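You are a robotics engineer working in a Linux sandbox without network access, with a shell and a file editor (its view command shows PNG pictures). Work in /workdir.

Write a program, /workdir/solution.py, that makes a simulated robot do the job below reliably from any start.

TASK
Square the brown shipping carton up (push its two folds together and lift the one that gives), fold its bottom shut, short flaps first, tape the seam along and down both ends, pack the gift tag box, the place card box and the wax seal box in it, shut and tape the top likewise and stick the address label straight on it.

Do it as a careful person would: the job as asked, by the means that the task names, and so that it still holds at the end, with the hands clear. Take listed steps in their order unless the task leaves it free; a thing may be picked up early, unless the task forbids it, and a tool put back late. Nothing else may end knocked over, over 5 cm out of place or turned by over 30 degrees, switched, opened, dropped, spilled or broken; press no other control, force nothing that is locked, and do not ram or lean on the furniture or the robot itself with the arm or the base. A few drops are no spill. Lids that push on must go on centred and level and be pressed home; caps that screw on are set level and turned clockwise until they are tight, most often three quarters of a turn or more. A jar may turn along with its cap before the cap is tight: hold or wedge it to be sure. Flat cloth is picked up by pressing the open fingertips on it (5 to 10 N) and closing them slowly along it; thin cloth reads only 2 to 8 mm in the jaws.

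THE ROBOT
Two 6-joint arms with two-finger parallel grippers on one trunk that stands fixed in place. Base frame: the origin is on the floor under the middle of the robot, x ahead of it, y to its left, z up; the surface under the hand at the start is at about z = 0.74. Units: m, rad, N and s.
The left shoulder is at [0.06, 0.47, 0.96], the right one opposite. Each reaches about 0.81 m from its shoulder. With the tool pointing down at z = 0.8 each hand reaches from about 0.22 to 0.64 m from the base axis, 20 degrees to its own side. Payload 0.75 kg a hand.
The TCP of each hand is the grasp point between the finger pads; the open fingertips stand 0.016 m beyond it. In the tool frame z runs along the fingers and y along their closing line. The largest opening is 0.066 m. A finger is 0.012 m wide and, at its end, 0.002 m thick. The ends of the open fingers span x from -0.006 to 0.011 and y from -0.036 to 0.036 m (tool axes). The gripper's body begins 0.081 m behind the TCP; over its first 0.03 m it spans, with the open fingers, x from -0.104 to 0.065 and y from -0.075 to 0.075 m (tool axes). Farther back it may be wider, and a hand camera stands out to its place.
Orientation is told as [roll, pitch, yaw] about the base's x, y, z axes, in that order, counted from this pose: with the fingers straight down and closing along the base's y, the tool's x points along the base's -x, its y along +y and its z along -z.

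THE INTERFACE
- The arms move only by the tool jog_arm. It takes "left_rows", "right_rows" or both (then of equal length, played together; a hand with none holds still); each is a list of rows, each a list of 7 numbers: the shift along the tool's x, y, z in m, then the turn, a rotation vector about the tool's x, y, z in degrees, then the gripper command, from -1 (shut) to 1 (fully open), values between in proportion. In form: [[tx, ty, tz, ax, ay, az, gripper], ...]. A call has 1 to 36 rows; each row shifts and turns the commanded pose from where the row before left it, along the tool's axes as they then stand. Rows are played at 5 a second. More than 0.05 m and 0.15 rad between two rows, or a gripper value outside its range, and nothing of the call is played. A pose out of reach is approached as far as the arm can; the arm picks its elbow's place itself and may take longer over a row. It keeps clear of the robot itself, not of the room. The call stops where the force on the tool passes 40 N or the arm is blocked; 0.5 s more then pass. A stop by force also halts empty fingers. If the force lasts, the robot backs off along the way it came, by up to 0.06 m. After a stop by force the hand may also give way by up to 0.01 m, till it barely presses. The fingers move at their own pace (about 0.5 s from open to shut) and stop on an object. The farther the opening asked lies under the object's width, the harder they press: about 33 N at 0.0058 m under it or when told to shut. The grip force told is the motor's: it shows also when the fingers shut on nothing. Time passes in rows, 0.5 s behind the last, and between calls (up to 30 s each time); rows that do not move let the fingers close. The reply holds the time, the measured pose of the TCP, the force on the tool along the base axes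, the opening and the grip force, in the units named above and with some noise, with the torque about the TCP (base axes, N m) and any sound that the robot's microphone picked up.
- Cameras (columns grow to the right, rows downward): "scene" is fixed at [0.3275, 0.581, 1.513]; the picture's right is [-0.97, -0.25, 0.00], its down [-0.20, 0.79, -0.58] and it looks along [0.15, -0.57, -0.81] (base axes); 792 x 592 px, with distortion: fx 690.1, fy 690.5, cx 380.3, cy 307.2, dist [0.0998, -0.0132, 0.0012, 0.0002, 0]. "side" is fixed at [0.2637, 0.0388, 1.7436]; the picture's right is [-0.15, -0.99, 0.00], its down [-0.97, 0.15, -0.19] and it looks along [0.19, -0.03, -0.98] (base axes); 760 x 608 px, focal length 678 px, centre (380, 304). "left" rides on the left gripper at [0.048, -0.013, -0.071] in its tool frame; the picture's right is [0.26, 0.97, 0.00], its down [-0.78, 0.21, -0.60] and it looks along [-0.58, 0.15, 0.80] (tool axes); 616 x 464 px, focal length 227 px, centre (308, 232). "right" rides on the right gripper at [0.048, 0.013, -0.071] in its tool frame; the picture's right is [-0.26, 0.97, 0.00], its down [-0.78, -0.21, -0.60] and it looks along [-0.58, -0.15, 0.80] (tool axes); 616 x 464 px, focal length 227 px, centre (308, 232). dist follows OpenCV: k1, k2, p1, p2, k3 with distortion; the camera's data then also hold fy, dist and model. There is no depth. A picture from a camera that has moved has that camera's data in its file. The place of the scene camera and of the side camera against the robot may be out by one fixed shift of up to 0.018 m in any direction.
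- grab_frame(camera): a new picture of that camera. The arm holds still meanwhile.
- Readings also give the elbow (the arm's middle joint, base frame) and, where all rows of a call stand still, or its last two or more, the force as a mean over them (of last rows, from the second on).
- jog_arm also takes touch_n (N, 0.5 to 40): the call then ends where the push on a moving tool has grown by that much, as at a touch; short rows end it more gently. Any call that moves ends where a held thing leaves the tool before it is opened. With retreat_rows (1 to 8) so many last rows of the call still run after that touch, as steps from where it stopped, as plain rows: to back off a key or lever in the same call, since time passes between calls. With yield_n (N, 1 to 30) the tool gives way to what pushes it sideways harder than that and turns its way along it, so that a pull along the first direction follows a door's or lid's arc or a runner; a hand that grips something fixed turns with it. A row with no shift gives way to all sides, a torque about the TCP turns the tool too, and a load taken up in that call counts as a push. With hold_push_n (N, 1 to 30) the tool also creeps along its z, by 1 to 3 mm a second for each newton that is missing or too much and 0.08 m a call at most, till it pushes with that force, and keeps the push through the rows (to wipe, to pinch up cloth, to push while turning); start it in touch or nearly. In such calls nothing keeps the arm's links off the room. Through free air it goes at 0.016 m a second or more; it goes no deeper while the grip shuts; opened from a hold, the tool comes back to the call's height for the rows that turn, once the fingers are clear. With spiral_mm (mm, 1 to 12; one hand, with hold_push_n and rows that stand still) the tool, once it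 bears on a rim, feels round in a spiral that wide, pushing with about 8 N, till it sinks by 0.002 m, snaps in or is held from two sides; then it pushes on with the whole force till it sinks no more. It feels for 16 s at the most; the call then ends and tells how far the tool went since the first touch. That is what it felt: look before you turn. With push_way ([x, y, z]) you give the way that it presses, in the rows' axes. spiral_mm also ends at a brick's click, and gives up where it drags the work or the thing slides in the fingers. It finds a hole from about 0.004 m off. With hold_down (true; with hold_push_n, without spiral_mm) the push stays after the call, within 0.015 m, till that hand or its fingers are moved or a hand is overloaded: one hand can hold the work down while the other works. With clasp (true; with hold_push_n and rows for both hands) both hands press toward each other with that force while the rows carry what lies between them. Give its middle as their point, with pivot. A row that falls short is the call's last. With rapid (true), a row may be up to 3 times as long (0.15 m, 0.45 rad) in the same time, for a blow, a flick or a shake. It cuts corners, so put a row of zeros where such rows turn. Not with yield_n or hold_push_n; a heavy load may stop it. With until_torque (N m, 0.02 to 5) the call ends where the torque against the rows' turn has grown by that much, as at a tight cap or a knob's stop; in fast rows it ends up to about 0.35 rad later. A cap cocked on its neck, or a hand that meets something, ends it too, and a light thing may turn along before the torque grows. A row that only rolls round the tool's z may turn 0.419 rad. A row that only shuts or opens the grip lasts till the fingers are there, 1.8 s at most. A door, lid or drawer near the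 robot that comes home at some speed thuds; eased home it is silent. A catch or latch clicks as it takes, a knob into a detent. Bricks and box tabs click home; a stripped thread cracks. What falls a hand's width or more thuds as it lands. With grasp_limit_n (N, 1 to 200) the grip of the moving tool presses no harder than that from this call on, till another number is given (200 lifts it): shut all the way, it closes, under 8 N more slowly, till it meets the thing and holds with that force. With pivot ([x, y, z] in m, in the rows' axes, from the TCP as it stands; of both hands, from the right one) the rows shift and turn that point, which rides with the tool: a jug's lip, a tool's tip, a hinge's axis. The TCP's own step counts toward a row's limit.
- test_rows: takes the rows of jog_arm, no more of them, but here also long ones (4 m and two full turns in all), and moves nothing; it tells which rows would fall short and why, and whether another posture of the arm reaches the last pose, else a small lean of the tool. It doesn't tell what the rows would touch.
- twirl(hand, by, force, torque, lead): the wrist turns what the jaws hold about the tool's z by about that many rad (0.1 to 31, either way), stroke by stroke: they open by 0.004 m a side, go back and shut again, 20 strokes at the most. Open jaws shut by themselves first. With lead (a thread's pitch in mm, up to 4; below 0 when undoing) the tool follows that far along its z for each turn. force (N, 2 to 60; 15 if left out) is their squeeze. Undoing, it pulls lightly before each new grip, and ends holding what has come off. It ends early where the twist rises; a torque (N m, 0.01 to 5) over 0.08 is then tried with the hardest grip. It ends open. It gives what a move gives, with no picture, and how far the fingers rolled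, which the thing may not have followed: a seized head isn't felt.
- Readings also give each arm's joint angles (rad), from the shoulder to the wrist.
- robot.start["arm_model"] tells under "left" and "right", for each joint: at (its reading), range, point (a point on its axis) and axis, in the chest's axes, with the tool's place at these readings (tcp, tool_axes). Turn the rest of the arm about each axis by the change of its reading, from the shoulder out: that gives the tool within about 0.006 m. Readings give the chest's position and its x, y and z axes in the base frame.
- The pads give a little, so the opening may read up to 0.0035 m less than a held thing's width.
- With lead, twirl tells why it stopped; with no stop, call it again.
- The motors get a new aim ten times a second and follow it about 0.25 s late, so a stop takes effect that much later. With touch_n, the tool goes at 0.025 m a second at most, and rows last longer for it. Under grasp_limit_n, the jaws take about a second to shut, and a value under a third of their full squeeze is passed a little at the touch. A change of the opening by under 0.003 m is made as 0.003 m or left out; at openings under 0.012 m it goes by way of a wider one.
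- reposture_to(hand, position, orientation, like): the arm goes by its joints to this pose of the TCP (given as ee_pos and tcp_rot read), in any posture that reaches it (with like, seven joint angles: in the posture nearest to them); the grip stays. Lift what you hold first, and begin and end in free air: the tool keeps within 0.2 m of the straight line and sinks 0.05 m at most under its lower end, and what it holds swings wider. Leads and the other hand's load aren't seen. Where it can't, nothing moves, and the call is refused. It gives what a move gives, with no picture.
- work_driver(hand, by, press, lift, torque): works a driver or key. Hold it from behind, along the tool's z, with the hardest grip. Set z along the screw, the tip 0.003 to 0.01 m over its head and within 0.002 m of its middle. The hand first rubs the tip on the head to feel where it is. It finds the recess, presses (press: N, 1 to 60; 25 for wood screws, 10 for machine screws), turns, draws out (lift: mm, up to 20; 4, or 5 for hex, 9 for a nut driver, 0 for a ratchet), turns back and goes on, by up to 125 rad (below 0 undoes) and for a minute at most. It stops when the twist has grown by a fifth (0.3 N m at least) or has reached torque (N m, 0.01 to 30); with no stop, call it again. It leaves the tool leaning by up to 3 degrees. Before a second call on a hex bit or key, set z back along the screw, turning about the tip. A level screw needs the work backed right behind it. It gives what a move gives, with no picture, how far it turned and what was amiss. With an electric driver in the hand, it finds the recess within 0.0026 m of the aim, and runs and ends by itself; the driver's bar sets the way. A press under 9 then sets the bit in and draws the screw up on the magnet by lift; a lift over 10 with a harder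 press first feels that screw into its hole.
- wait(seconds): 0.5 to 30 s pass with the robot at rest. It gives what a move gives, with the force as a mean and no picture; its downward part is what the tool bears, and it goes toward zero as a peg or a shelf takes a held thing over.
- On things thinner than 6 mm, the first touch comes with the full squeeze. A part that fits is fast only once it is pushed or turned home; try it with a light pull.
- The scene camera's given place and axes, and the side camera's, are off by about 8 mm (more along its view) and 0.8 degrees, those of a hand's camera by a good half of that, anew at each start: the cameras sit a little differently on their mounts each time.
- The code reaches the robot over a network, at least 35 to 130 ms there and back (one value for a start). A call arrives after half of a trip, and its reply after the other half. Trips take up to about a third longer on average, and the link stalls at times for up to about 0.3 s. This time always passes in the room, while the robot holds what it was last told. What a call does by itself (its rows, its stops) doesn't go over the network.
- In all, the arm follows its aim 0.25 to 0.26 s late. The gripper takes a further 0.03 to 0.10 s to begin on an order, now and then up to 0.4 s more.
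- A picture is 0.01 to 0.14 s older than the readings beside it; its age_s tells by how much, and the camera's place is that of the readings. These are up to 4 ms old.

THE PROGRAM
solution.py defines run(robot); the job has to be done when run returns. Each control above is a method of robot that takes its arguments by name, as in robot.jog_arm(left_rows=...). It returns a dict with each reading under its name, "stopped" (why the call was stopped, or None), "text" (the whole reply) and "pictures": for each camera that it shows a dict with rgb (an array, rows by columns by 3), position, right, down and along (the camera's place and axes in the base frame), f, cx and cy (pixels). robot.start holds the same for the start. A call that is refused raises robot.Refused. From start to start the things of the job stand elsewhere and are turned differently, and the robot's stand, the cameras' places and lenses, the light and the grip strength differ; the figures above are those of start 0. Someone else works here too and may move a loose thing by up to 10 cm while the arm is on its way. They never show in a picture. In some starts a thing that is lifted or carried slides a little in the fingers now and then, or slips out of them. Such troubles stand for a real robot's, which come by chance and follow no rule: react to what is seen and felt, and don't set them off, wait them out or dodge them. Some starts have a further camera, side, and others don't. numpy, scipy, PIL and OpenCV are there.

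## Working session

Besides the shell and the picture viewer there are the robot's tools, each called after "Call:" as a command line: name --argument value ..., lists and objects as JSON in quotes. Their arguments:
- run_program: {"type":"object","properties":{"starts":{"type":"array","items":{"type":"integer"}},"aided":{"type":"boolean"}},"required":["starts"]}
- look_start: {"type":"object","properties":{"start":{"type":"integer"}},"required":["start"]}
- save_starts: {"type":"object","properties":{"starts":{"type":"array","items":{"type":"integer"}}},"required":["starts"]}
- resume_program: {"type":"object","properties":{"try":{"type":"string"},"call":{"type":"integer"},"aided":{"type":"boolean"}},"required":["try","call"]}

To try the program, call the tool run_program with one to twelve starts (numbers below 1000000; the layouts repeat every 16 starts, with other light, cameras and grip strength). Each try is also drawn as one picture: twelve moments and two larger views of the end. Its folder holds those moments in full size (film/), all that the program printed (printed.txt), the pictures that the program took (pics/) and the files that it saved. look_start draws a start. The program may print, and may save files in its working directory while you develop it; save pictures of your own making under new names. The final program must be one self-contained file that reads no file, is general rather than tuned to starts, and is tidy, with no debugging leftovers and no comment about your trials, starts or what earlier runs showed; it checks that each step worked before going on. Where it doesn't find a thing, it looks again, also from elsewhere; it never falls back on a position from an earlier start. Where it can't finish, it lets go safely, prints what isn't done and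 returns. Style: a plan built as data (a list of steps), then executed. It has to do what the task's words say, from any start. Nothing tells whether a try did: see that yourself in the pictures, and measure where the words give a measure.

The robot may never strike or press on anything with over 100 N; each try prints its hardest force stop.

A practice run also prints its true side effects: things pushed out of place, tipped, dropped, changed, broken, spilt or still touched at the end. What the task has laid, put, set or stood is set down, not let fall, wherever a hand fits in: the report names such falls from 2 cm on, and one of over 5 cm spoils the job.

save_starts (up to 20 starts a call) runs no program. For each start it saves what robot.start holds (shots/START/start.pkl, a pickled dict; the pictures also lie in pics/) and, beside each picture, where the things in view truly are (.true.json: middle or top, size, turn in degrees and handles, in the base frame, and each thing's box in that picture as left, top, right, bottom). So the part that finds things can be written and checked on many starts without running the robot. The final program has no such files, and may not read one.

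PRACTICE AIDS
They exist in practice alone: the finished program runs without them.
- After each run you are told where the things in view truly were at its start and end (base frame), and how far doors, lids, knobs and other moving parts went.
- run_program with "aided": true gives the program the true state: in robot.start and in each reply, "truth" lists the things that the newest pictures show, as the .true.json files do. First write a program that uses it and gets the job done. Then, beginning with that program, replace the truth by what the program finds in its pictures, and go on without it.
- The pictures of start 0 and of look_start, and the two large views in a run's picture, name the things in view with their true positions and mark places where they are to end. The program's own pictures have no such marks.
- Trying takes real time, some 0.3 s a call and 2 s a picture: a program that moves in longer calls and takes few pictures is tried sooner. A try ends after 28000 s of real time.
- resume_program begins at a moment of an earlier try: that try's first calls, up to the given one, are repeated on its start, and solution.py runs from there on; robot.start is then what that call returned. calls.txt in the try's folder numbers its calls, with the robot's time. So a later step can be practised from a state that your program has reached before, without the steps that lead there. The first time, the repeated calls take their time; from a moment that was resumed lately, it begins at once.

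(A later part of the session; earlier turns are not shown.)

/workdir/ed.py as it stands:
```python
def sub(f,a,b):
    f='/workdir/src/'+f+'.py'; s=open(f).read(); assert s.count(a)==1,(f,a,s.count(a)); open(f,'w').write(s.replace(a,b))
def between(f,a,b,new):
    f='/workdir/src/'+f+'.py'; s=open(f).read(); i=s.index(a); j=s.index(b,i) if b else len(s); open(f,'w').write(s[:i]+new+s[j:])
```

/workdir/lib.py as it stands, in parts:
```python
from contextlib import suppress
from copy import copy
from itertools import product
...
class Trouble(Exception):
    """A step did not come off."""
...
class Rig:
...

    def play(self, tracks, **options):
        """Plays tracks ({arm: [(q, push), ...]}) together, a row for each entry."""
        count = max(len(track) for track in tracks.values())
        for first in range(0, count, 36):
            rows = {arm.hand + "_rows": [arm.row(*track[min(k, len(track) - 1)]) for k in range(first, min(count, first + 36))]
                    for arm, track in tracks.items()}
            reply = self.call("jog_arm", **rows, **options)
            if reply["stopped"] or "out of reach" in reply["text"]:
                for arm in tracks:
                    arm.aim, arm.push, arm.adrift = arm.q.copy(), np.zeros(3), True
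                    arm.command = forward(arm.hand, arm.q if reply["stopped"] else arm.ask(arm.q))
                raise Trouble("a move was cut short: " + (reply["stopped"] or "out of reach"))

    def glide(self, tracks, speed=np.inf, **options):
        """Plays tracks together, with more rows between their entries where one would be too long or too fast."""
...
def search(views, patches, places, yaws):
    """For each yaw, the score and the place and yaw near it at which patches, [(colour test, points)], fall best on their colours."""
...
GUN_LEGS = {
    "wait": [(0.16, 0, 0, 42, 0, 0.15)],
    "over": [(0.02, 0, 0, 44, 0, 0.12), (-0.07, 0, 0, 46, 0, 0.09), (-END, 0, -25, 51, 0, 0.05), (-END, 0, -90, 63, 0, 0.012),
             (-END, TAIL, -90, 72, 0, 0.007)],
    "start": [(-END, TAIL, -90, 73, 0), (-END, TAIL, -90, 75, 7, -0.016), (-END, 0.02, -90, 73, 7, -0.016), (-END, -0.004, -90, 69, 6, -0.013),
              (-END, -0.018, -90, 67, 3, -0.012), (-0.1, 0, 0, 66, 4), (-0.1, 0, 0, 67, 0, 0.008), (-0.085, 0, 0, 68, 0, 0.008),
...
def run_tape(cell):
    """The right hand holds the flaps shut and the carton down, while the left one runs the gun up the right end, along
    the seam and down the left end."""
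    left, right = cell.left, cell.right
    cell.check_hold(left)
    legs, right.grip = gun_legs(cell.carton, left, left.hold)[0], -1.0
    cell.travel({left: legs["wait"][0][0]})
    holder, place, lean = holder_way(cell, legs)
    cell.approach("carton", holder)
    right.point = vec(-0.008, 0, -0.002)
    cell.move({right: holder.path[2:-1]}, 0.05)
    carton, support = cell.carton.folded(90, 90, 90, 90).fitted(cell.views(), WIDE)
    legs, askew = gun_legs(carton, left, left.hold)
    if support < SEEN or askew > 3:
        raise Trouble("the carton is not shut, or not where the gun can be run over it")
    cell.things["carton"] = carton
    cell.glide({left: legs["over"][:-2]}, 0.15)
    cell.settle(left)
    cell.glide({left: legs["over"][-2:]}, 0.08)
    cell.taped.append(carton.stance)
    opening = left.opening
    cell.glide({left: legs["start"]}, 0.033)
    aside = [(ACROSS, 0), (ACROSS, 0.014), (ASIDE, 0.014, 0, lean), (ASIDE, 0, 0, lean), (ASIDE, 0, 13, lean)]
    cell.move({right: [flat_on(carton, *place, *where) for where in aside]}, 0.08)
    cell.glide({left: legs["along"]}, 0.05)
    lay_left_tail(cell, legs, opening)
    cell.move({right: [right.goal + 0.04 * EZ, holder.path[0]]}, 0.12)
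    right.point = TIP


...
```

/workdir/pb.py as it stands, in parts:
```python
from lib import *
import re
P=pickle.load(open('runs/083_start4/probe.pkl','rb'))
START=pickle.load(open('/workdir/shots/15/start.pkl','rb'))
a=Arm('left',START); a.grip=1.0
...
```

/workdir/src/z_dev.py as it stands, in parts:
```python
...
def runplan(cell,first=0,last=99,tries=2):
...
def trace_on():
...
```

View /workdir/shots.png

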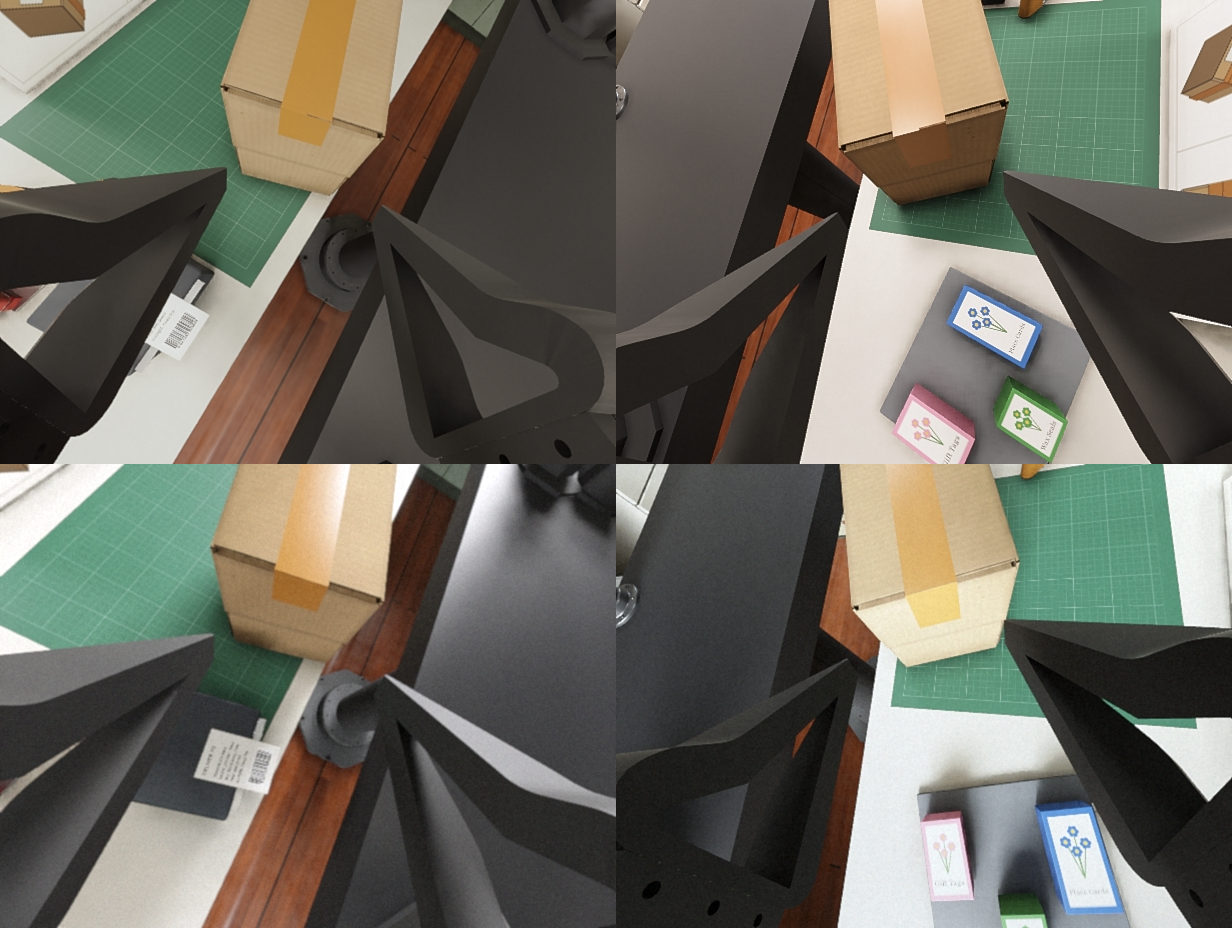

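```bash
cd /workdir; python3 - <<'E'
from ed import *
sub('a_geo',"from contextlib import suppress\n","import re\nfrom contextlib import suppress\n")
sub('c_rig','''    def play(self, tracks, **options):
        """Plays tracks ({arm: [(q, push), ...]}) together, a row for each entry."""
''','''    def play(self, tracks, patience=0, **options):
        """Plays tracks ({arm: [(q, push), ...]}) together, a row for each entry. Near full stretch the joints' friction
        may stop a light push as if it were a hard one; with patience, the arms then go on slowly and push less."""
''')
sub('c_rig','''                raise Trouble("a move was cut short: " + (reply["stopped"] or "out of reach"))
''','''                stall = re.search(r"row (\\d+).*force", reply["stopped"] or "")
                if not (patience and stall):
                    raise Trouble("a move was cut short: " + (reply["stopped"] or "out of reach"))
                rest = {arm: [(q, 0.7 * push) for q, push in track[min(first + int(stall[1]), len(track)) - 1:]] for arm, track in tracks.items()}
                return self.glide(rest, 0.008, patience=patience - 1, **options)
''')
sub('l_tape','cell.glide({left: legs["start"]}, 0.033)','cell.glide({left: legs["start"]}, 0.033, patience=3)')
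sub('l_tape','cell.glide({left: legs["along"]}, 0.05)','cell.glide({left: legs["along"]}, 0.05, patience=3)')
E
cat src/j_pack.py; sed -n 1,100p src/z_dev.py | cut -c1-220
```

```text
# ---------------------------------------------------------------- taking things and packing the boxes

FLOOR = TABLE + 0.0065                                  # of the upright carton
SLOTS = dict(zip(BOXES, ((0.056, 18), (-0.054, -18), (0.0, 0))))        # where along the carton, and how far the hand rolls
TURNS_ASIDE = (0, -45, 45, -80, 80)


def lowest(blocks):
    return np.vstack(corners(blocks))[:, 2].min()


def rising_path(cell, arm, low, turn=0):
    """From a pose on the table to over the carton's height, drawing in toward the shoulder or so many degrees aside of it."""
    top, inward = np.vstack(corners(cell.carton.blocks()))[:, 2].max() + 0.04 - TABLE, rot(rad(turn) * EZ) @ -outward(arm, low.p)
    return [low] + [low + (height * EZ + 0.4 * (height - 0.04) * inward) for height in np.linspace(0.04, max(0.18, top), 6)]


def grasp_path(cell, arm, thing, hold, lean):
    """From where the hand's camera sees a thing down to a grasp, and up again. The hand leans by a rotation vector, told
    in the thing's frame. The gun is so long that it is looked at from farther back and above."""
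    upright = thing.pose @ hold
    low = tips_at(upright(TIP), rot(thing.pose.R @ lean) @ upright.R)
    path = rising_path(cell, arm, low)
    first, look = path[3], path[1]
    if thing.name == "tape gun":
        first = look = backed(tips_at(path[2](TIP), aim(low.R[:, 2] - 0.5 * EZ, low.R[:, 0])), 0.09)
    return [first, look, low + 0.035 * EZ, low, path[-1]]


def take(cell, arm, name, options, opening, force):
    """Grasps a thing by the best of these (hold, lean) and lifts it clear of the others."""
    thing, arm.grip = cell.known(name), grip_for(opening)
    way = Way(arm, [grasp_path(cell, arm, thing, *option) for option in options], cell.obstacles(name, "board"), 0.17)
    cell.approach(name, way)
    cell.move({arm: way.path[2]})
    cell.settle(arm)
    cell.move({arm: way.path[3]}, 0.08)
    cell.grip(arm, 0, 6, grasp_limit_n=force)
    if abs(arm.opening - KINDS[name].width) > 0.008:
        cell.release([arm], opening)
        raise Trouble(f"the fingers have missed the {name}")
    place = cell.things[name].level
    if name not in cell.homes or place.gap(cell.homes[name])[0] > 0.04:
        cell.homes[name] = place
    arm.taken = place.inv() @ way.path[3]
    cell.carry(arm, name, options[way.choice][0])
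    paths = [rising_path(cell, arm, way.path[3], turn)[1:] for turn in TURNS_ASIDE]
    cell.move({arm: Way(arm, paths, cell.obstacles("board"), 0.15, 1).path or paths[0]}, 0.12)


def put_back(cell, arm):
    """Sets what an arm carries down flat where it was first taken. For reach and room it may be shifted and turned a
    little, or else come down leaning as it was taken."""
    with suppress(Trouble):
        cell.check_hold(arm)
    name, paths = arm.carried, []
    thing, home = cell.things[name], cell.homes[name]
    flat = thing.level.inv() @ thing.pose @ arm.hold
    shifts = [np.zeros(3)] + [0.013 * heading(a) for a in rad(np.arange(0, 360, 45))]
    for share, turn, shift in product((0, 0.5, 1), (0, 13, -13), shifts):
        down = Pose(home.p + shift, rot(rad(turn) * EZ) @ home.R) @ flat.toward(arm.taken, share)
        down += (lowest(thing.blocks()) - lowest(placed(down, arm.held))) * EZ
        paths += [rising_path(cell, arm, down, aside)[::-1] for aside in TURNS_ASIDE]
    way = Way(arm, paths, cell.obstacles("board"), 0.13)
    cell.begin(way)
    cell.move({arm: way.path[2:-1]}, 0.12)
    cell.move({arm: way.path[-1].pushing(-10 * arm.load[0] * EZ)}, 0.05)
    laid, arm.push = arm.pose @ arm.hold.inv(), np.zeros(3)
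    cell.things[name] = cell.things[name].at(np.r_[laid.p[:2], np.arctan2(laid.R[1, 0], laid.R[0, 0])])
    cell.release([arm], arm.opening + 0.022)
    cell.move({arm: way.path[-2:0:-1]}, 0.12)


def box_hold(name):
    """The hold on a box that has the fingertips 0.042 m beyond the carton's middle when the box lies near its far wall."""
    half = KINDS[name].blocks[0][1]
    return tips_at(vec(0, half[1] - 0.025, half[2] - 0.012), aim(slant(EY, 26), -EY))


def packing_path(carton, name, held):
    """From over the open carton down to a box's slot, with the held blocks just on the floor."""
    (along, roll), half = SLOTS[name], KINDS[name].blocks[0][1]

    def at(along, roll, height):
        box = carton.level @ Pose((along, 0.067 - half[1], 0.03), rot(-rad(roll) * EY))
        hand = box @ box_hold(name)
        shift = np.clip(box.p - hand(held[0][0].p), -0.01, 0.01) * (1, 1, 0)
        return hand + (shift + (FLOOR + height - lowest(placed(hand, held))) * EZ)

    return [at(0, -12, 0.2), at(0, -12, 0.175), at(0, -8, 0.12), at(0.6 * along, roll, 0.06), at(along, roll, 0.03), at(along, roll, 0)]


def packing_costs(cell, carton, sites):
    paths = [packing_path(carton, name, placed(box_hold(name).inv(), KINDS[name].blocks)) for name in BOXES if name in cell.things]
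    return site_costs(cell, carton, sites, [(cell.right, pose) for path in paths for pose in path[1::2]])


def seen_inside(cell, name):
    """Whether the right hand's camera shows at least 3 square centimetres of the box's colour low in the carton."""
    places = cell.carton.level(table_grid(np.arange(-0.1, 0.1, 0.002), np.arange(-0.07, 0.07, 0.002), 0.03).reshape(-1, 3))
    return np.sum(agreement(cell.views("right"), KINDS[name].patches[0][0], places) > 0.4) * 0.002 ** 2 > 0.0003


def pack(cell, name):
    """The right hand takes a box from the board and sets it down in the carton."""
    arm = cell.right
    cell.known("carton")
    if arm.carried != name:
        bring(cell, packing_costs)
        holds = [Pose(R=rot(turn * EZ)) @ box_hold(name) for turn in (0, np.pi)]
        take(cell, arm, name, [(hold, rad(lean) * EY) for lean in (0, 12, -12) for hold in holds], 0.066, 12)
    cell.check_hold(arm)
    way = Way(arm, [packing_path(cell.carton, name, arm.held)])
    cell.approach("carton", way)
    cell.move({arm: way.path[2:4]}, 0.15)
    cell.settle(arm)
    cell.move({arm: way.path[4:]}, 0.05)
    cell.release([arm], KINDS[name].width + 0.008)
    cell.move({arm: way.path[-2:2:-1]}, 0.1)
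    inside = seen_inside(cell, name)
    cell.move({arm: way.path[2::-1]}, 0.15)
    if not inside:
        raise Trouble(f"the {name} is not to be seen in the carton")
    del cell.things[name]
# ---- dev harness
import os, sys, pickle, time
np.set_printoptions(precision=4, suppress=True, linewidth=200)
LOG=[]; TRUTH={}; NCALL=[0]
def short(n): return n.replace('brown shipping carton','C').replace(' ','_')
class Spy:
    def __init__(s,robot): s._r=robot; s.start=robot.start; s.Refused=robot.Refused; s.rig=None; s.note(robot.start)
    def note(s,rep):
        for t in rep.get('truth',[]): TRUTH[short(t['name'])]=dict(t,call=NCALL[0])
    def __getattr__(s,name):
        def f(**kw):
            rep=getattr(s._r,name)(**kw); NCALL[0]+=1; s.note(rep)
            if rep['stopped']: print(f'[{NCALL[0]}] STOP',rep['stopped'][:110])
            extra=[l for l in rep['text'].split('\n') if not l.startswith(('stops so far','t:','left_','right_','chest','left joints','right joints','stopped','taken'))]
            if extra: print(f'[{NCALL[0]}]   >>',extra)
            LOG.append(dict(n=NCALL[0],name=name,state=state(s.rig) if s.rig else None,kw={k:v for k,v in kw.items() if not k.endswith('_rows')},hands=[k[:-5] for k in kw if k.endswith('_rows')],
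                rep={k:v for k,v in rep.items() if k!='pictures'},
                cams={k:{a:b for a,b in c.items() if a!='rgb'} for k,c in rep.get('pictures',{}).items()},
                arms={h:dict(aim=a.aim.copy(),trend=a.trend.copy(),bias=a.bias.copy(),cmd=(a.command.p,a.command.R),err=a.error.copy(),load=a.load,push=a.push.copy()) for h,a in s.rig.arms.items()} if s.rig else None))
            for k,c in rep.get('pictures',{}).items():
                os.makedirs('im',exist_ok=True); cv2.imwrite(f'im/{NCALL[0]:03d}_{k}.png',np.asarray(c['rgb'])[...,::-1])
            return rep
        return f
def plain(o):
    if isinstance(o,Arm): return {'@':'ArmRef','hand':o.hand}
    if type(o).__name__ in globals() and hasattr(o,'__dict__'): return {'@':type(o).__name__,**{k:plain(v) for k,v in o.__dict__.items()}}
    if isinstance(o,dict): return {k:plain(v) for k,v in o.items()}
    if isinstance(o,(list,tuple)): return type(o)(plain(v) for v in o)
    return o
def unplain(o,rig=None):
    if isinstance(o,dict):
        if o.get('@')=='ArmRef': return rig.arms[o['hand']]
        if '@' in o:
            x=object.__new__(globals()[o['@']]); x.__dict__.update({k:unplain(v,rig) for k,v in o.items() if k!='@'}); return x
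        return {k:unplain(v,rig) for k,v in o.items()}
    if isinstance(o,(list,tuple)): return type(o)(unplain(v,rig) for v in o)
    return o
def state(rig):
    return pickle.loads(pickle.dumps(dict(n=NCALL[0],truth=TRUTH,arms={h:plain(a.__dict__) for h,a in rig.arms.items()},rig=plain({k:v for k,v in rig.__dict__.items() if k not in('robot','reply','arms','left','right')}))
def checkpoint(rig,name):
    pickle.dump(state(rig),open(f'ck_{name}.pkl','wb')); print(f'== checkpoint {name} call {NCALL[0]} t={rig.reply.get("t")}')
def restore(robot,path):
    if isinstance(path,tuple):
        import glob
        d=glob.glob(f'/workdir/runs/{path[0]:03d}_'+(f'start{path[2]}' if len(path)>2 else '*'))[0]; e=[e for e in pickle.load(open(d+'/log.pkl','rb')) if e['n']==path[1]][0]
        st=e.get('state')
        if st is None:
            st=pickle.load(open(sorted(glob.glob(d+'/ck_*.pkl'))[0],'rb')); st['n']=e['n']
            for h,a in e['arms'].items(): st['arms'][h].update(aim=a['aim'],trend=a['trend'],bias=a['bias'],command=plain(Pose(*a['cmd'])),push=a['push'],load=a['load'])
    else: st=pickle.load(open(path,'rb'))
    rig=object.__new__(Cell); rig.things={}; rig.homes={}; rig.doubted=set(); rig.taped=set(); rig.robot=robot; rig.arms={}; rig.reply=robot.start if robot else {}
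    for h,d in st['arms'].items():
        a=object.__new__(Arm); a.point=TIP; a.held=[]; a.adrift=a.pinching=False; a.carried=a.taken=None; a.hold=Pose(); a.__dict__.update(unplain(d)); rig.arms[h]=a
    rig.left,rig.right=rig.arms['left'],rig.arms['right']; rig.__dict__.update(unplain(st['rig'],rig)); rig.taped=list(rig.taped); NCALL[0]=st['n']; TRUTH.update(st['truth'])
    if robot and 'left_ee_pos' in robot.start and robot.start.get('t'):
        for a in rig.arms.values(): a.read(robot.start)
    return rig
def say(rig,tag,*arms):
    for a in arms or rig.arms.values():
        p,g=a.pose,a.goal
        print(f"[{NCALL[0]} t={rig.reply['t']}] {tag} {a.hand[0]} tip{np.round(p(TIP),3)} e{np.round((p(TIP)-g(TIP))*1e3,1)} r{np.round(deg(rotvec(p.R@g.R.T)),1)} F{a.force} gap{a.opening}")
def tcarton(tag=''):
    c=TRUTH.get('C_inside'); n=max(v['call'] for v in TRUTH.values())
    print('   ',tag,c['top'],c['yaw'],' '.join(f"{k[2:].replace('_flap','').replace('_bottom','B').replace('_top','T').replace('_wall','W')}={v['now']:.0f}" for k,v in sorted(TRUTH.items()) if 'now' in v and v['call']>=n
def draw(view,blocks,col=(255,0,0),k=1,im=None):
    if im is None: im=cv2.resize(view.rgb[...,::-1],None,fx=k,fy=k,interpolation=cv2.INTER_CUBIC)
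    for pose,half in blocks:
        P=pose(CORNERS*half)
        if view.depth(P).min()<0.005: continue
        uv=np.int32(((view.project(P)+0.5)*k-0.5)*16)
        for i in range(8):
            for j in range(i):
                if np.sum(CORNERS[i]!=CORNERS[j])==1: cv2.line(im,tuple(uv[i]),tuple(uv[j]),col,1,cv2.LINE_AA,4)
    return im
def crop(view,im,centre,size,k=1,out=480):
    uv=(view.project(centre)+0.5)*k; r=size/2*view.f[0]/view.depth(centre)*k
    M=np.array([[out/2/r,0,out/2-uv[0]*out/2/r],[0,out/2/r,out/2-uv[1]*out/2/r]])
    return cv2.warpAffine(im,M,(out,out),flags=cv2.INTER_CUBIC)
def snap(rig,*names):
    return [rig.look(n) for n in names or rig.fixed]
def runplan(cell,first=0,last=99,tries=2):
    for k,(text,step,*args) in enumerate(PLAN):
        if not first<=k<=last: continue
        print(f'--- {k} {text} [call {NCALL[0]} t={cell.reply.get("t")}]'); pickle.dump(state(cell),open(f'ck_{k}.pkl','wb'))
        for n in range(tries):
            try: step(cell,*args); break
            except (Trouble,cell.robot.Refused) as e:
                import traceback; print(f'[{NCALL[0]}] TROUBLE {e} @'+'<'.join(f'{f.name}:{f.lineno}' for f in traceback.extract_tb(sys.exc_info()[2])[:0:-1][:4]))
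                if n==tries-1: return False
                with suppress(Trouble,cell.robot.Refused): cell.recover()
    print(f'--- end [call {NCALL[0]} t={cell.reply.get("t")}]'); pickle.dump(state(cell),open(f'ck_end.pkl','wb'))
    if last>=99: leave(cell)
    return True
def brief(t): return cs(t) if isinstance(t,Carton) else f'{t.name} {np.round(t.pose.p,4)} {deg(t.x[2]):.1f}'
def logged(owner,name,f):
    g=getattr(owner,name) if owner else globals()[name]
    def h(*a,**k):
        r=g(*a,**k); print(f'[{NCALL[0]}]   {name}',f(r,*a)); return r
    setattr(owner,name,h) if owner else globals().__setitem__(name,h)
def trace_on():
```

```bash
cd /workdir; sed -n 100,130p src/z_dev.py | cut -c1-200; cat > e98.py <<'E'
RESUME=(97,364,103)
def main(cell):
    trace_on(); runplan(cell,15,99,4)
E
./mk e98.py; grep -n "^36[2-6]\b" runs/097_start103/calls.txt | cut -c1-100
```

```text
def trace_on():
    g=Thing.fitted; last=[0]
    def fit(*a,**k): r=g(*a,**k); last[0]=r[1]; (a[0].name=='label') and print(f'[{NCALL[0]}]   label',np.round((a[0].pose.inv()@r[0].pose).p*1e3),round(deg(a[0].pose.gap(r[0].pose)[1]),1),round(r[1],
    Thing.fitted=fit
    logged(Cell,'spot',lambda r,c,v,g,*a: f'{brief(r[0])} s={r[1]:.2f} d={np.round((r[0].x[:2]-g[0].x[:2])*1e3)}')
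    logged(Cell,'check_hold',lambda r,c,a: f'{np.round(a.hold.p,4)} {np.round(deg(rotvec(a.hold.R@(GUN_HOLD if a.carried=="tape gun" else box_hold(a.carried)).R.T)),1)} gap {a.opening} s={last[0]:.2f}
    logged(None,'best_site',lambda r,*a: f'{np.round(r[0].x[:2],3)} {deg(r[0].x[2]):.0f} gain {r[1]:.1f}')
    logged(None,'tape_shares',lambda r,*a: f'{np.round(r,2)} tails {tails(*a)}'); logged(None,"seen_inside",lambda r,*a: r)
    logged(None,'gun_legs',lambda r,*a: f'askew {r[1]:.1f}')
def run(robot):
    sys.stdout=open('out.txt','w',buffering=1)
    spy=Spy(robot)
    rig=restore(spy,RESUME) if RESUME else Cell(spy)
    spy.rig=rig
    try: main(rig)
    except Exception as e:
        import traceback; traceback.print_exc(file=sys.stdout)
    finally: pickle.dump(LOG,open('log.pkl','wb'))
RESUME=None
def ortho(view,origin,a,b,ra,rb,k=3000,grid=0.01):
    A=np.arange(ra[0],ra[1],1/k); B=np.arange(rb[1],rb[0],-1/k)
    P=origin+A[None,:,None]*a+B[:,None,None]*b
    uv=view.project(P).astype(np.float32); im=cv2.remap(np.ascontiguousarray(view.rgb[...,::-1]),uv[...,0],uv[...,1],cv2.INTER_CUBIC)
    if grid:
        ov=im.copy()
        for t in np.arange(np.ceil(ra[0]/grid),ra[1]/grid):
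            x=int((t*grid-ra[0])*k); cv2.line(ov,(x,0),(x,im.shape[0]),(255,0,0) if t%5 else (0,0,255),1)
            if t%2==0: cv2.putText(im,f'{t*grid*1000:.0f}',(x-12,12),0,0.4,(0,0,255)); cv2.putText(ov,f'{t*grid*1000:.0f}',(x-12,12),0,0.4,(0,0,255))
        for t in np.arange(np.ceil(rb[0]/grid),rb[1]/grid):
            y=int((rb[1]-t*grid)*k); cv2.line(ov,(0,y),(im.shape[1],y),(255,0,0) if t%5 else (0,0,255),1)
            if t%2==0: cv2.putText(im,f'{t*grid*1000:.0f}',(0,y+4),0,0.4,(0,0,255)); cv2.putText(ov,f'{t*grid*1000:.0f}',(0,y+4),0,0.4,(0,0,255))
362:362 590.9 s grab_frame
363:363 591.1 s grab_frame
364:364 591.3 s grab_frame
365:365 595.8 s jog_arm
366:366 596.6 s jog_arm
```

Call:
resume_program --try "runs/097_start103" --call 364 --aided true

```text
start 103: the program ran to its end; ended at 762 s after 91 calls; force stops 0; side effects: none; picture: runs/098_start103/film.png
truly, at the start (base frame, m): brown shipping carton middle [0.458, 0.085, 0.742], turned -97.0 degrees; gift tag box middle [0.436, -0.429, 0.764], turned 69.0 degrees; brown shipping carton inside top [0.418, 0.089, 0.818], turned -97.0 degrees; place card box middle [0.498, -0.298, 0.763], turned 69.0 degrees; wax seal box middle [0.541, -0.392, 0.766], turned 69.0 degrees; address label middle [0.325, 0.343, 0.815], turned -81.0 degrees; brown shipping carton left bottom flap middle [0.382, 0.124, 0.748], turned to 0.0 degrees (shut 90.0, open 0.0); brown shipping carton front bottom flap middle [0.375, 0.095, 0.742], turned to 0.0 degrees (shut 90.0, open 0.0); brown shipping carton left wall middle [0.461, 0.114, 0.748], turned to 2.0 degrees (shut 90.0, open 0.0); brown shipping carton back bottom flap middle [0.357, -0.054, 0.751], turned to 0.0 degrees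 (shut 90.0, open 0.0); label feeder middle [0.369, 0.35, 0.777], turned -81.0 degrees; brown shipping carton back wall middle [0.44, -0.064, 0.751], turned to 178.0 degrees (shut 90.0, open 0.0); brown shipping carton left top flap middle [0.541, 0.105, 0.748], turned to 0.0 degrees (shut 90.0, open 0.0); brown shipping carton front top flap middle [0.541, 0.075, 0.742], turned to 0.0 degrees (shut 90.0, open 0.0); brown shipping carton back top flap middle [0.523, -0.074, 0.751], turned to 0.0 degrees (shut 90.0, open 0.0); red tape gun middle [0.573, 0.384, 0.769], turned -91.0 degrees
truly, at the end (base frame, m): brown shipping carton middle [0.521, 0.054, 0.787], turned -73.0 degrees; gift tag box middle [0.489, -0.017, 0.763], turned -76.0 degrees; brown shipping carton inside top [0.448, 0.031, 0.748], turned -73.0 degrees; place card box middle [0.453, 0.098, 0.762], turned 107.0 degrees; wax seal box middle [0.482, 0.043, 0.761], turned 108.0 degrees; address label middle [0.407, 0.017, 0.835], turned -164.0 degrees; label feeder middle [0.369, 0.35, 0.777], turned -81.0 degrees; order board middle [0.491, -0.37, 0.744], turned 69.0 degrees
truly, parts that move: brown shipping carton left bottom flap turns from 90 (shut) to 0 (open) degrees: 0 at the start, 0 to 102 on the way, 89.7 at the end; brown shipping carton front bottom flap turns from 90 (shut) to 0 (open) degrees: 0 at the start, -0.3 to 90.3 on the way, 90 at the end; brown shipping carton left wall turns from 90 (shut) to 0 (open) degrees: 2 at the start, 2 to 135 on the way, 89.9 at the end; brown shipping carton back bottom flap turns from 90 (shut) to 0 (open) degrees: 0 at the start, -1.2 to 90.3 on the way, 90 at the end; brown shipping carton back wall turns from 90 (shut) to 0 (open)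 degrees: 178 at the start, 45 to 178 on the way, 90.1 at the end; brown shipping carton left top flap turns from 90 (shut) to 0 (open) degrees: 0 at the start, 0 to 99.2 on the way, 89.9 at the end; brown shipping carton front top flap turns from 90 (shut) to 0 (open) degrees: 0 at the start, -3.7 to 90.3 on the way, 90.2 at the end; brown shipping carton back top flap turns from 90 (shut) to 0 (open) degrees: 0 at the start, -0.1 to 90.3 on the way, 90.2 at the end
```

```bash
cd /workdir; cat > e98.py <<'E'
RESUME=(97,364,103)
def main(cell):
    GUN_LEGS["start"][1:4]=[(*w[:4],w[4]+5,w[5]) for w in GUN_LEGS["start"][1:4]]
    trace_on(); runplan(cell,15,15,4)
E
./mk e98.py
```

```text
(no output)
```

Call:
resume_program --try "runs/097_start103" --call 364 --aided true

```text
start 103: the program ran to its end; ended at 703 s after 58 calls; force stops 0; side effects: none; picture: runs/099_start103/film.png
truly, at the start (base frame, m): brown shipping carton middle [0.458, 0.085, 0.742], turned -97.0 degrees; gift tag box middle [0.436, -0.429, 0.764], turned 69.0 degrees; brown shipping carton inside top [0.418, 0.089, 0.818], turned -97.0 degrees; place card box middle [0.498, -0.298, 0.763], turned 69.0 degrees; wax seal box middle [0.541, -0.392, 0.766], turned 69.0 degrees; address label middle [0.325, 0.343, 0.815], turned -81.0 degrees; brown shipping carton left bottom flap middle [0.382, 0.124, 0.748], turned to 0.0 degrees (shut 90.0, open 0.0); brown shipping carton front bottom flap middle [0.375, 0.095, 0.742], turned to 0.0 degrees (shut 90.0, open 0.0); brown shipping carton left wall middle [0.461, 0.114, 0.748], turned to 2.0 degrees (shut 90.0, open 0.0); brown shipping carton back bottom flap middle [0.357, -0.054, 0.751], turned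 to 0.0 degrees (shut 90.0, open 0.0); label feeder middle [0.369, 0.35, 0.777], turned -81.0 degrees; brown shipping carton back wall middle [0.44, -0.064, 0.751], turned to 178.0 degrees (shut 90.0, open 0.0); brown shipping carton left top flap middle [0.541, 0.105, 0.748], turned to 0.0 degrees (shut 90.0, open 0.0); brown shipping carton front top flap middle [0.541, 0.075, 0.742], turned to 0.0 degrees (shut 90.0, open 0.0); brown shipping carton back top flap middle [0.523, -0.074, 0.751], turned to 0.0 degrees (shut 90.0, open 0.0); red tape gun middle [0.573, 0.384, 0.769], turned -91.0 degrees
truly, at the end (base frame, m): brown shipping carton middle [0.521, 0.051, 0.787], turned -73.0 degrees; brown shipping carton inside top [0.448, 0.028, 0.748], turned -73.0 degrees; wax seal box middle [0.482, 0.04, 0.761], turned 108.0 degrees; address label middle [0.325, 0.343, 0.815], turned -81.0 degrees; brown shipping carton right wall middle [0.479, -0.074, 0.787], turned to 89.9 degrees (shut 90.0, open 0.0); label feeder middle [0.369, 0.35, 0.777], turned -81.0 degrees; brown shipping carton right top flap middle [0.468, -0.038, 0.829], turned to 89.9 degrees (shut 90.0, open 0.0); brown shipping carton left wall middle [0.416, 0.129, 0.787], turned to 89.9 degrees (shut 90.0, open 0.0); brown shipping carton left top flap middle [0.427, 0.093, 0.829], turned to 89.9 degrees (shut 90.0, open 0.0); brown shipping carton right bottom flap middle [0.468, -0.038, 0.745], turned to 89.7 degrees (shut 90.0, open 0.0); brown shipping carton left bottom flap middle [0.427, 0.093, 0.745], turned to 89.7 degrees (shut 90.0, open 0.0); brown shipping carton back top flap middle [0.411, 0.016, 0.833], turned to 90.2 degrees (shut 90.0, open 0.0); brown shipping carton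 front top flap middle [0.484, 0.039, 0.833], turned to 90.2 degrees (shut 90.0, open 0.0); order board middle [0.491, -0.37, 0.744], turned 69.0 degrees; red tape gun middle [0.57, 0.386, 0.769], turned -95.0 degrees; brown shipping carton back wall middle [0.374, 0.005, 0.787], turned to 90.1 degrees (shut 90.0, open 0.0)
truly, parts that move: brown shipping carton left bottom flap turns from 90 (shut) to 0 (open) degrees: 0 at the start, 0 to 89.7 on the way, 89.7 at the end; brown shipping carton front bottom flap turns from 90 (shut) to 0 (open) degrees: 0 at the start, 0 to 90 on the way, 90 at the end; brown shipping carton left wall turns from 90 (shut) to 0 (open) degrees: 2 at the start, 2 to 89.9 on the way, 89.9 at the end; brown shipping carton back bottom flap turns from 90 (shut) to 0 (open) degrees: 0 at the start, 0 to 90 on the way, 90 at the end; brown shipping carton back wall turns from 90 (shut) to 0 (open) degrees: 178 at the start, 90.1 to 178 on the way, 90.1 at the end; brown shipping carton left top flap turns from 90 (shut) to 0 (open) degrees: 0 at the start, 0 to 90 on the way, 89.9 at the end; brown shipping carton front top flap turns from 90 (shut) to 0 (open) degrees: 0 at the start, 0 to 90.3 on the way, 90.2 at the end; brown shipping carton back top flap turns from 90 (shut) to 0 (open) degrees: 0 at the start, 0 to 90.3 on the way, 90.2 at the end
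```

```bash
cd /workdir; cut -c1-200 runs/099_start103/out.txt; python3 gn.py 99 103 389 405 | cut -c1-150
```

```text
--- 15 tape the top [call 364 t=591.7]
[364]   best_site [0.431 0.052] -70 gain 0.0
[370]   spot tape gun [0.5608 0.3677 0.7696] -95.9 s=0.63 d=[-4.  2.]
[378]   check_hold [-0.0817 -0.0276  0.004 ] [0.  1.1 0. ] gap 0.0218 s=0.52
[378]   gun_legs askew 1.4
[385]   spot upright [0.4348 0.0482] [-73.2  90.6  42.2  88.   41.9  88. ] s=0.80 d=[ 4. -4.]
[389]   gun_legs askew 1.3
[393]   >> ['heard: rip, rip, rip, rip']
[394]   >> ['heard: rip']
[396]   >> ['heard: rip, rip, rip']
[398]   >> ['heard: rip']
[404]   >> ['heard: snap']
[409]   check_hold [-0.0847 -0.0276  0.0044] [ 0.  -0.9  0. ] gap 0.0231 s=0.48
[422]   spot upright [0.4323 0.0453] [-72.7  90.1  89.9  90.   89.9  90. ] s=0.70 d=[-0. -2.]
[422]   tape_shares [1. 1. 1.] tails [80, 80]
--- end [call 422 t=702.7]
390 lean 51 + 0.8 roller read [137  -6  54] true [132  -7  54] axis [-3.  0.] C [0.522, 0.052] -73.0 
391 lean 51 + 1.3 roller read [135   1  55] true [129  -1  55] axis [-2.  0.] C [0.522, 0.052] -73.0 
392 lean 70 + 0.7 roller read [128   1 -44] true [124  -1 -42] axis [-11.  -2.] C [0.522, 0.052] -73.0 
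393 lean 70 + -0.6 roller read [76  2 16] true [77 -2 16] axis [-0. -0.] C [0.522, 0.052] -73.0 rip, rip, rip, rip
394 lean 74 + -0.4 roller read [54  2 16] true [55 -1 15] axis [-1. -0.] C [0.522, 0.052] -73.0 rip
396 lean 50 + 0.0 roller read [-103    4   15] true [-104    1   15] axis [ 1. -1.] C [0.522, 0.052] -73.0 rip, rip, rip
397 lean 13 + 0.4 roller read [-131   -2  -14] true [-132   -6  -15] axis [ 5. 17.] C [0.522, 0.052] -73.0 
398 lean 13 + 2.8 roller read [-120   -3  -18] true [-125   -9  -25] axis [ 4. 17.] C [0.522, 0.052] -73.0 rip
399 lean 13 + 6.5 roller read [-117   -6  -26] true [-126  -14  -43] axis [ 3. 17.] C [0.522, 0.052] -73.0 
400 lean 28 + 6.8 roller read [-111   -6  -26] true [-126   -6  -42] axis [1. 2.] C [0.522, 0.052] -73.0 
401 lean 35 + 6.7 roller read [-109   -7  -28] true [-125   -6  -42] axis [-1. -0.] C [0.522, 0.052] -73.0 
402 lean 40 + 6.0 roller read [-108   -7  -27] true [-123   -5  -39] axis [-1.  0.] C [0.522, 0.052] -73.0 
403 lean 45 + 6.4 roller read [-108   -7  -26] true [-126   -5  -37] axis [-2.  0.] C [0.522, 0.052] -73.0 
404 lean 50 + 6.5 roller read [-109   -6  -29] true [-128   -4  -38] axis [-2. -0.] C [0.522, 0.052] -73.0 snap
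405 lean 41 + 6.5 roller read [-129    0  109] true [-146    2   97] axis [ 2. -3.] C [0.522, 0.052] -73.0 
```

```bash
cd /workdir; sed -i 's/w\[4\]+5/w[4]+11/' e98.py; ./mk e98.py
```

```text
(no output)
```

Call:
resume_program --try "runs/097_start103" --call 364 --aided true

```text
start 103: the program ran to its end; ended at 702 s after 56 calls; force stops 0; side effects: none; picture: runs/100_start103/film.png
truly, at the start (base frame, m): brown shipping carton middle [0.458, 0.085, 0.742], turned -97.0 degrees; gift tag box middle [0.436, -0.429, 0.764], turned 69.0 degrees; brown shipping carton inside top [0.418, 0.089, 0.818], turned -97.0 degrees; place card box middle [0.498, -0.298, 0.763], turned 69.0 degrees; wax seal box middle [0.541, -0.392, 0.766], turned 69.0 degrees; address label middle [0.325, 0.343, 0.815], turned -81.0 degrees; brown shipping carton left bottom flap middle [0.382, 0.124, 0.748], turned to 0.0 degrees (shut 90.0, open 0.0); brown shipping carton front bottom flap middle [0.375, 0.095, 0.742], turned to 0.0 degrees (shut 90.0, open 0.0); brown shipping carton left wall middle [0.461, 0.114, 0.748], turned to 2.0 degrees (shut 90.0, open 0.0); brown shipping carton back bottom flap middle [0.357, -0.054, 0.751], turned to 0.0 degrees (shut 90.0, open 0.0); label feeder middle [0.369, 0.35, 0.777], turned -81.0 degrees; brown shipping carton back wall middle [0.44, -0.064, 0.751], turned to 178.0 degrees (shut 90.0, open 0.0); brown shipping carton left top flap middle [0.541, 0.105, 0.748], turned to 0.0 degrees (shut 90.0, open 0.0); brown shipping carton front top flap middle [0.541, 0.075, 0.742], turned to 0.0 degrees (shut 90.0, open 0.0); brown shipping carton back top flap middle [0.523, -0.074, 0.751], turned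 to 0.0 degrees (shut 90.0, open 0.0); red tape gun middle [0.573, 0.384, 0.769], turned -91.0 degrees
truly, at the end (base frame, m): brown shipping carton middle [0.52, 0.052, 0.787], turned -72.0 degrees; brown shipping carton inside top [0.447, 0.029, 0.748], turned -72.0 degrees; wax seal box middle [0.481, 0.041, 0.761], turned 108.0 degrees; address label middle [0.325, 0.343, 0.815], turned -81.0 degrees; label feeder middle [0.369, 0.35, 0.777], turned -81.0 degrees; brown shipping carton right wall middle [0.479, -0.073, 0.787], turned to 89.9 degrees (shut 90.0, open 0.0); brown shipping carton right top flap middle [0.468, -0.037, 0.829], turned to 90.0 degrees (shut 90.0, open 0.0); brown shipping carton left wall middle [0.414, 0.13, 0.787], turned to 89.9 degrees (shut 90.0, open 0.0); brown shipping carton left top flap middle [0.426, 0.094, 0.829], turned to 90.0 degrees (shut 90.0, open 0.0); brown shipping carton right bottom flap middle [0.468, -0.037, 0.745], turned to 89.7 degrees (shut 90.0, open 0.0); brown shipping carton left bottom flap middle [0.426, 0.094, 0.745], turned to 89.7 degrees (shut 90.0, open 0.0); brown shipping carton back top flap middle [0.41, 0.017, 0.833], turned to 90.3 degrees (shut 90.0, open 0.0); brown shipping carton front top flap middle [0.484, 0.04, 0.833], turned to 90.3 degrees (shut 90.0, open 0.0); order board middle [0.491, -0.37, 0.744], turned 69.0 degrees; red tape gun middle [0.57, 0.39, 0.769], turned -94.0 degrees; brown shipping carton back wall middle [0.373, 0.005, 0.787], turned to 90.1 degrees (shut 90.0, open 0.0)
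truly, parts that move: brown shipping carton left bottom flap turns from 90 (shut) to 0 (open) degrees: 0 at the start, 0 to 89.7 on the way, 89.7 at the end; brown shipping carton front bottom flap turns from 90 (shut) to 0 (open) degrees: 0 at the start, 0 to 90 on the way, 90 at the end; brown shipping carton left wall turns from 90 (shut) to 0 (open) degrees: 2 at the start, 2 to 89.9 on the way, 89.9 at the end; brown shipping carton back bottom flap turns from 90 (shut) to 0 (open) degrees: 0 at the start, 0 to 90 on the way, 90 at the end; brown shipping carton back wall turns from 90 (shut) to 0 (open) degrees: 178 at the start, 90.1 to 178 on the way, 90.1 at the end; brown shipping carton left top flap turns from 90 (shut) to 0 (open) degrees: 0 at the start, 0 to 90 on the way, 90 at the end; brown shipping carton front top flap turns from 90 (shut) to 0 (open) degrees: 0 at the start, 0 to 90.3 on the way, 90.3 at the end; brown shipping carton back top flap turns from 90 (shut) to 0 (open) degrees: 0 at the start, 0 to 90.3 on the way, 90.3 at the end
```

```bash
cd /workdir; cut -c1-200 runs/100_start103/out.txt; python3 gn.py 100 103 389 405 | cut -c1-150
```

```text
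--- 15 tape the top [call 364 t=591.7]
[364]   best_site [0.431 0.052] -70 gain 0.0
[370]   spot tape gun [0.5607 0.3677 0.7697] -95.9 s=0.61 d=[-4.  2.]
[378]   check_hold [-0.0809 -0.0276  0.0039] [0. 1. 0.] gap 0.0218 s=0.52
[378]   gun_legs askew 1.5
[385]   spot upright [0.4348 0.0482] [-73.2  90.7  42.2  88.   41.7  88. ] s=0.80 d=[ 4. -4.]
[389]   gun_legs askew 1.3
[393]   >> ['heard: rip, rip, rip, rip']
[394]   >> ['heard: rip']
[396]   >> ['heard: rip, rip, rip']
[398]   >> ['heard: rip']
[402]   >> ['heard: snap']
[407]   check_hold [-0.0849 -0.0276  0.0026] [0.  3.1 0. ] gap 0.0235 s=0.51
[420]   spot upright [0.4315 0.0464] [-72.4  90.1  89.8  90.   90.   90. ] s=0.72 d=[-2. -1.]
[420]   tape_shares [1. 1. 1.] tails [80, 80]
--- end [call 420 t=701.2]
390 lean 51 + 0.6 roller read [136  -5  55] true [132  -6  55] axis [-2.  0.] C [0.522, 0.052] -73.0 
391 lean 51 + 0.6 roller read [136  -1  57] true [131  -2  57] axis [-2.  0.] C [0.522, 0.052] -73.0 
392 lean 70 + 0.7 roller read [128   0 -43] true [123  -1 -42] axis [-10.  -2.] C [0.522, 0.052] -73.0 
393 lean 69 + -0.4 roller read [82  1 17] true [86 -3 15] axis [-0. -0.] C [0.521, 0.054] -73.0 rip, rip, rip, rip
394 lean 73 + -1.2 roller read [55  2 18] true [61 -1 16] axis [-1. -1.] C [0.521, 0.054] -73.0 rip
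396 lean 50 + -0.3 roller read [-102    5   16] true [-100    1   15] axis [ 1. -1.] C [0.521, 0.054] -73.0 rip, rip, rip
397 lean 13 + 0.5 roller read [-130   -1  -13] true [-127   -5  -14] axis [ 5. 16.] C [0.521, 0.054] -73.0 
398 lean 13 + 4.0 roller read [-120   -2  -19] true [-123   -9  -29] axis [ 3. 16.] C [0.521, 0.054] -73.0 rip
399 lean 13 + 6.3 roller read [-116   -4  -21] true [-121  -15  -38] axis [ 3. 16.] C [0.521, 0.054] -73.0 
400 lean 28 + 7.6 roller read [-110   -5  -24] true [-123  -10  -43] axis [0. 2.] C [0.521, 0.054] -73.0 
401 lean 34 + 7.7 roller read [-107   -7  -26] true [-123  -10  -43] axis [-1. -0.] C [0.521, 0.054] -73.0 
402 lean 40 + 7.4 roller read [-106   -5  -25] true [-123   -9  -40] axis [-1. -1.] C [0.522, 0.054] -73.0 snap
403 lean 41 + 7.5 roller read [-129    2  112] true [-146   -2   96] axis [ 3. -3.] C [0.522, 0.054] -73.0 
405 lean 22 + 8.0 roller read [  0  66 186] true [ -9  58 163] axis [26. -1.] C [0.52, 0.052] -72.0 
```

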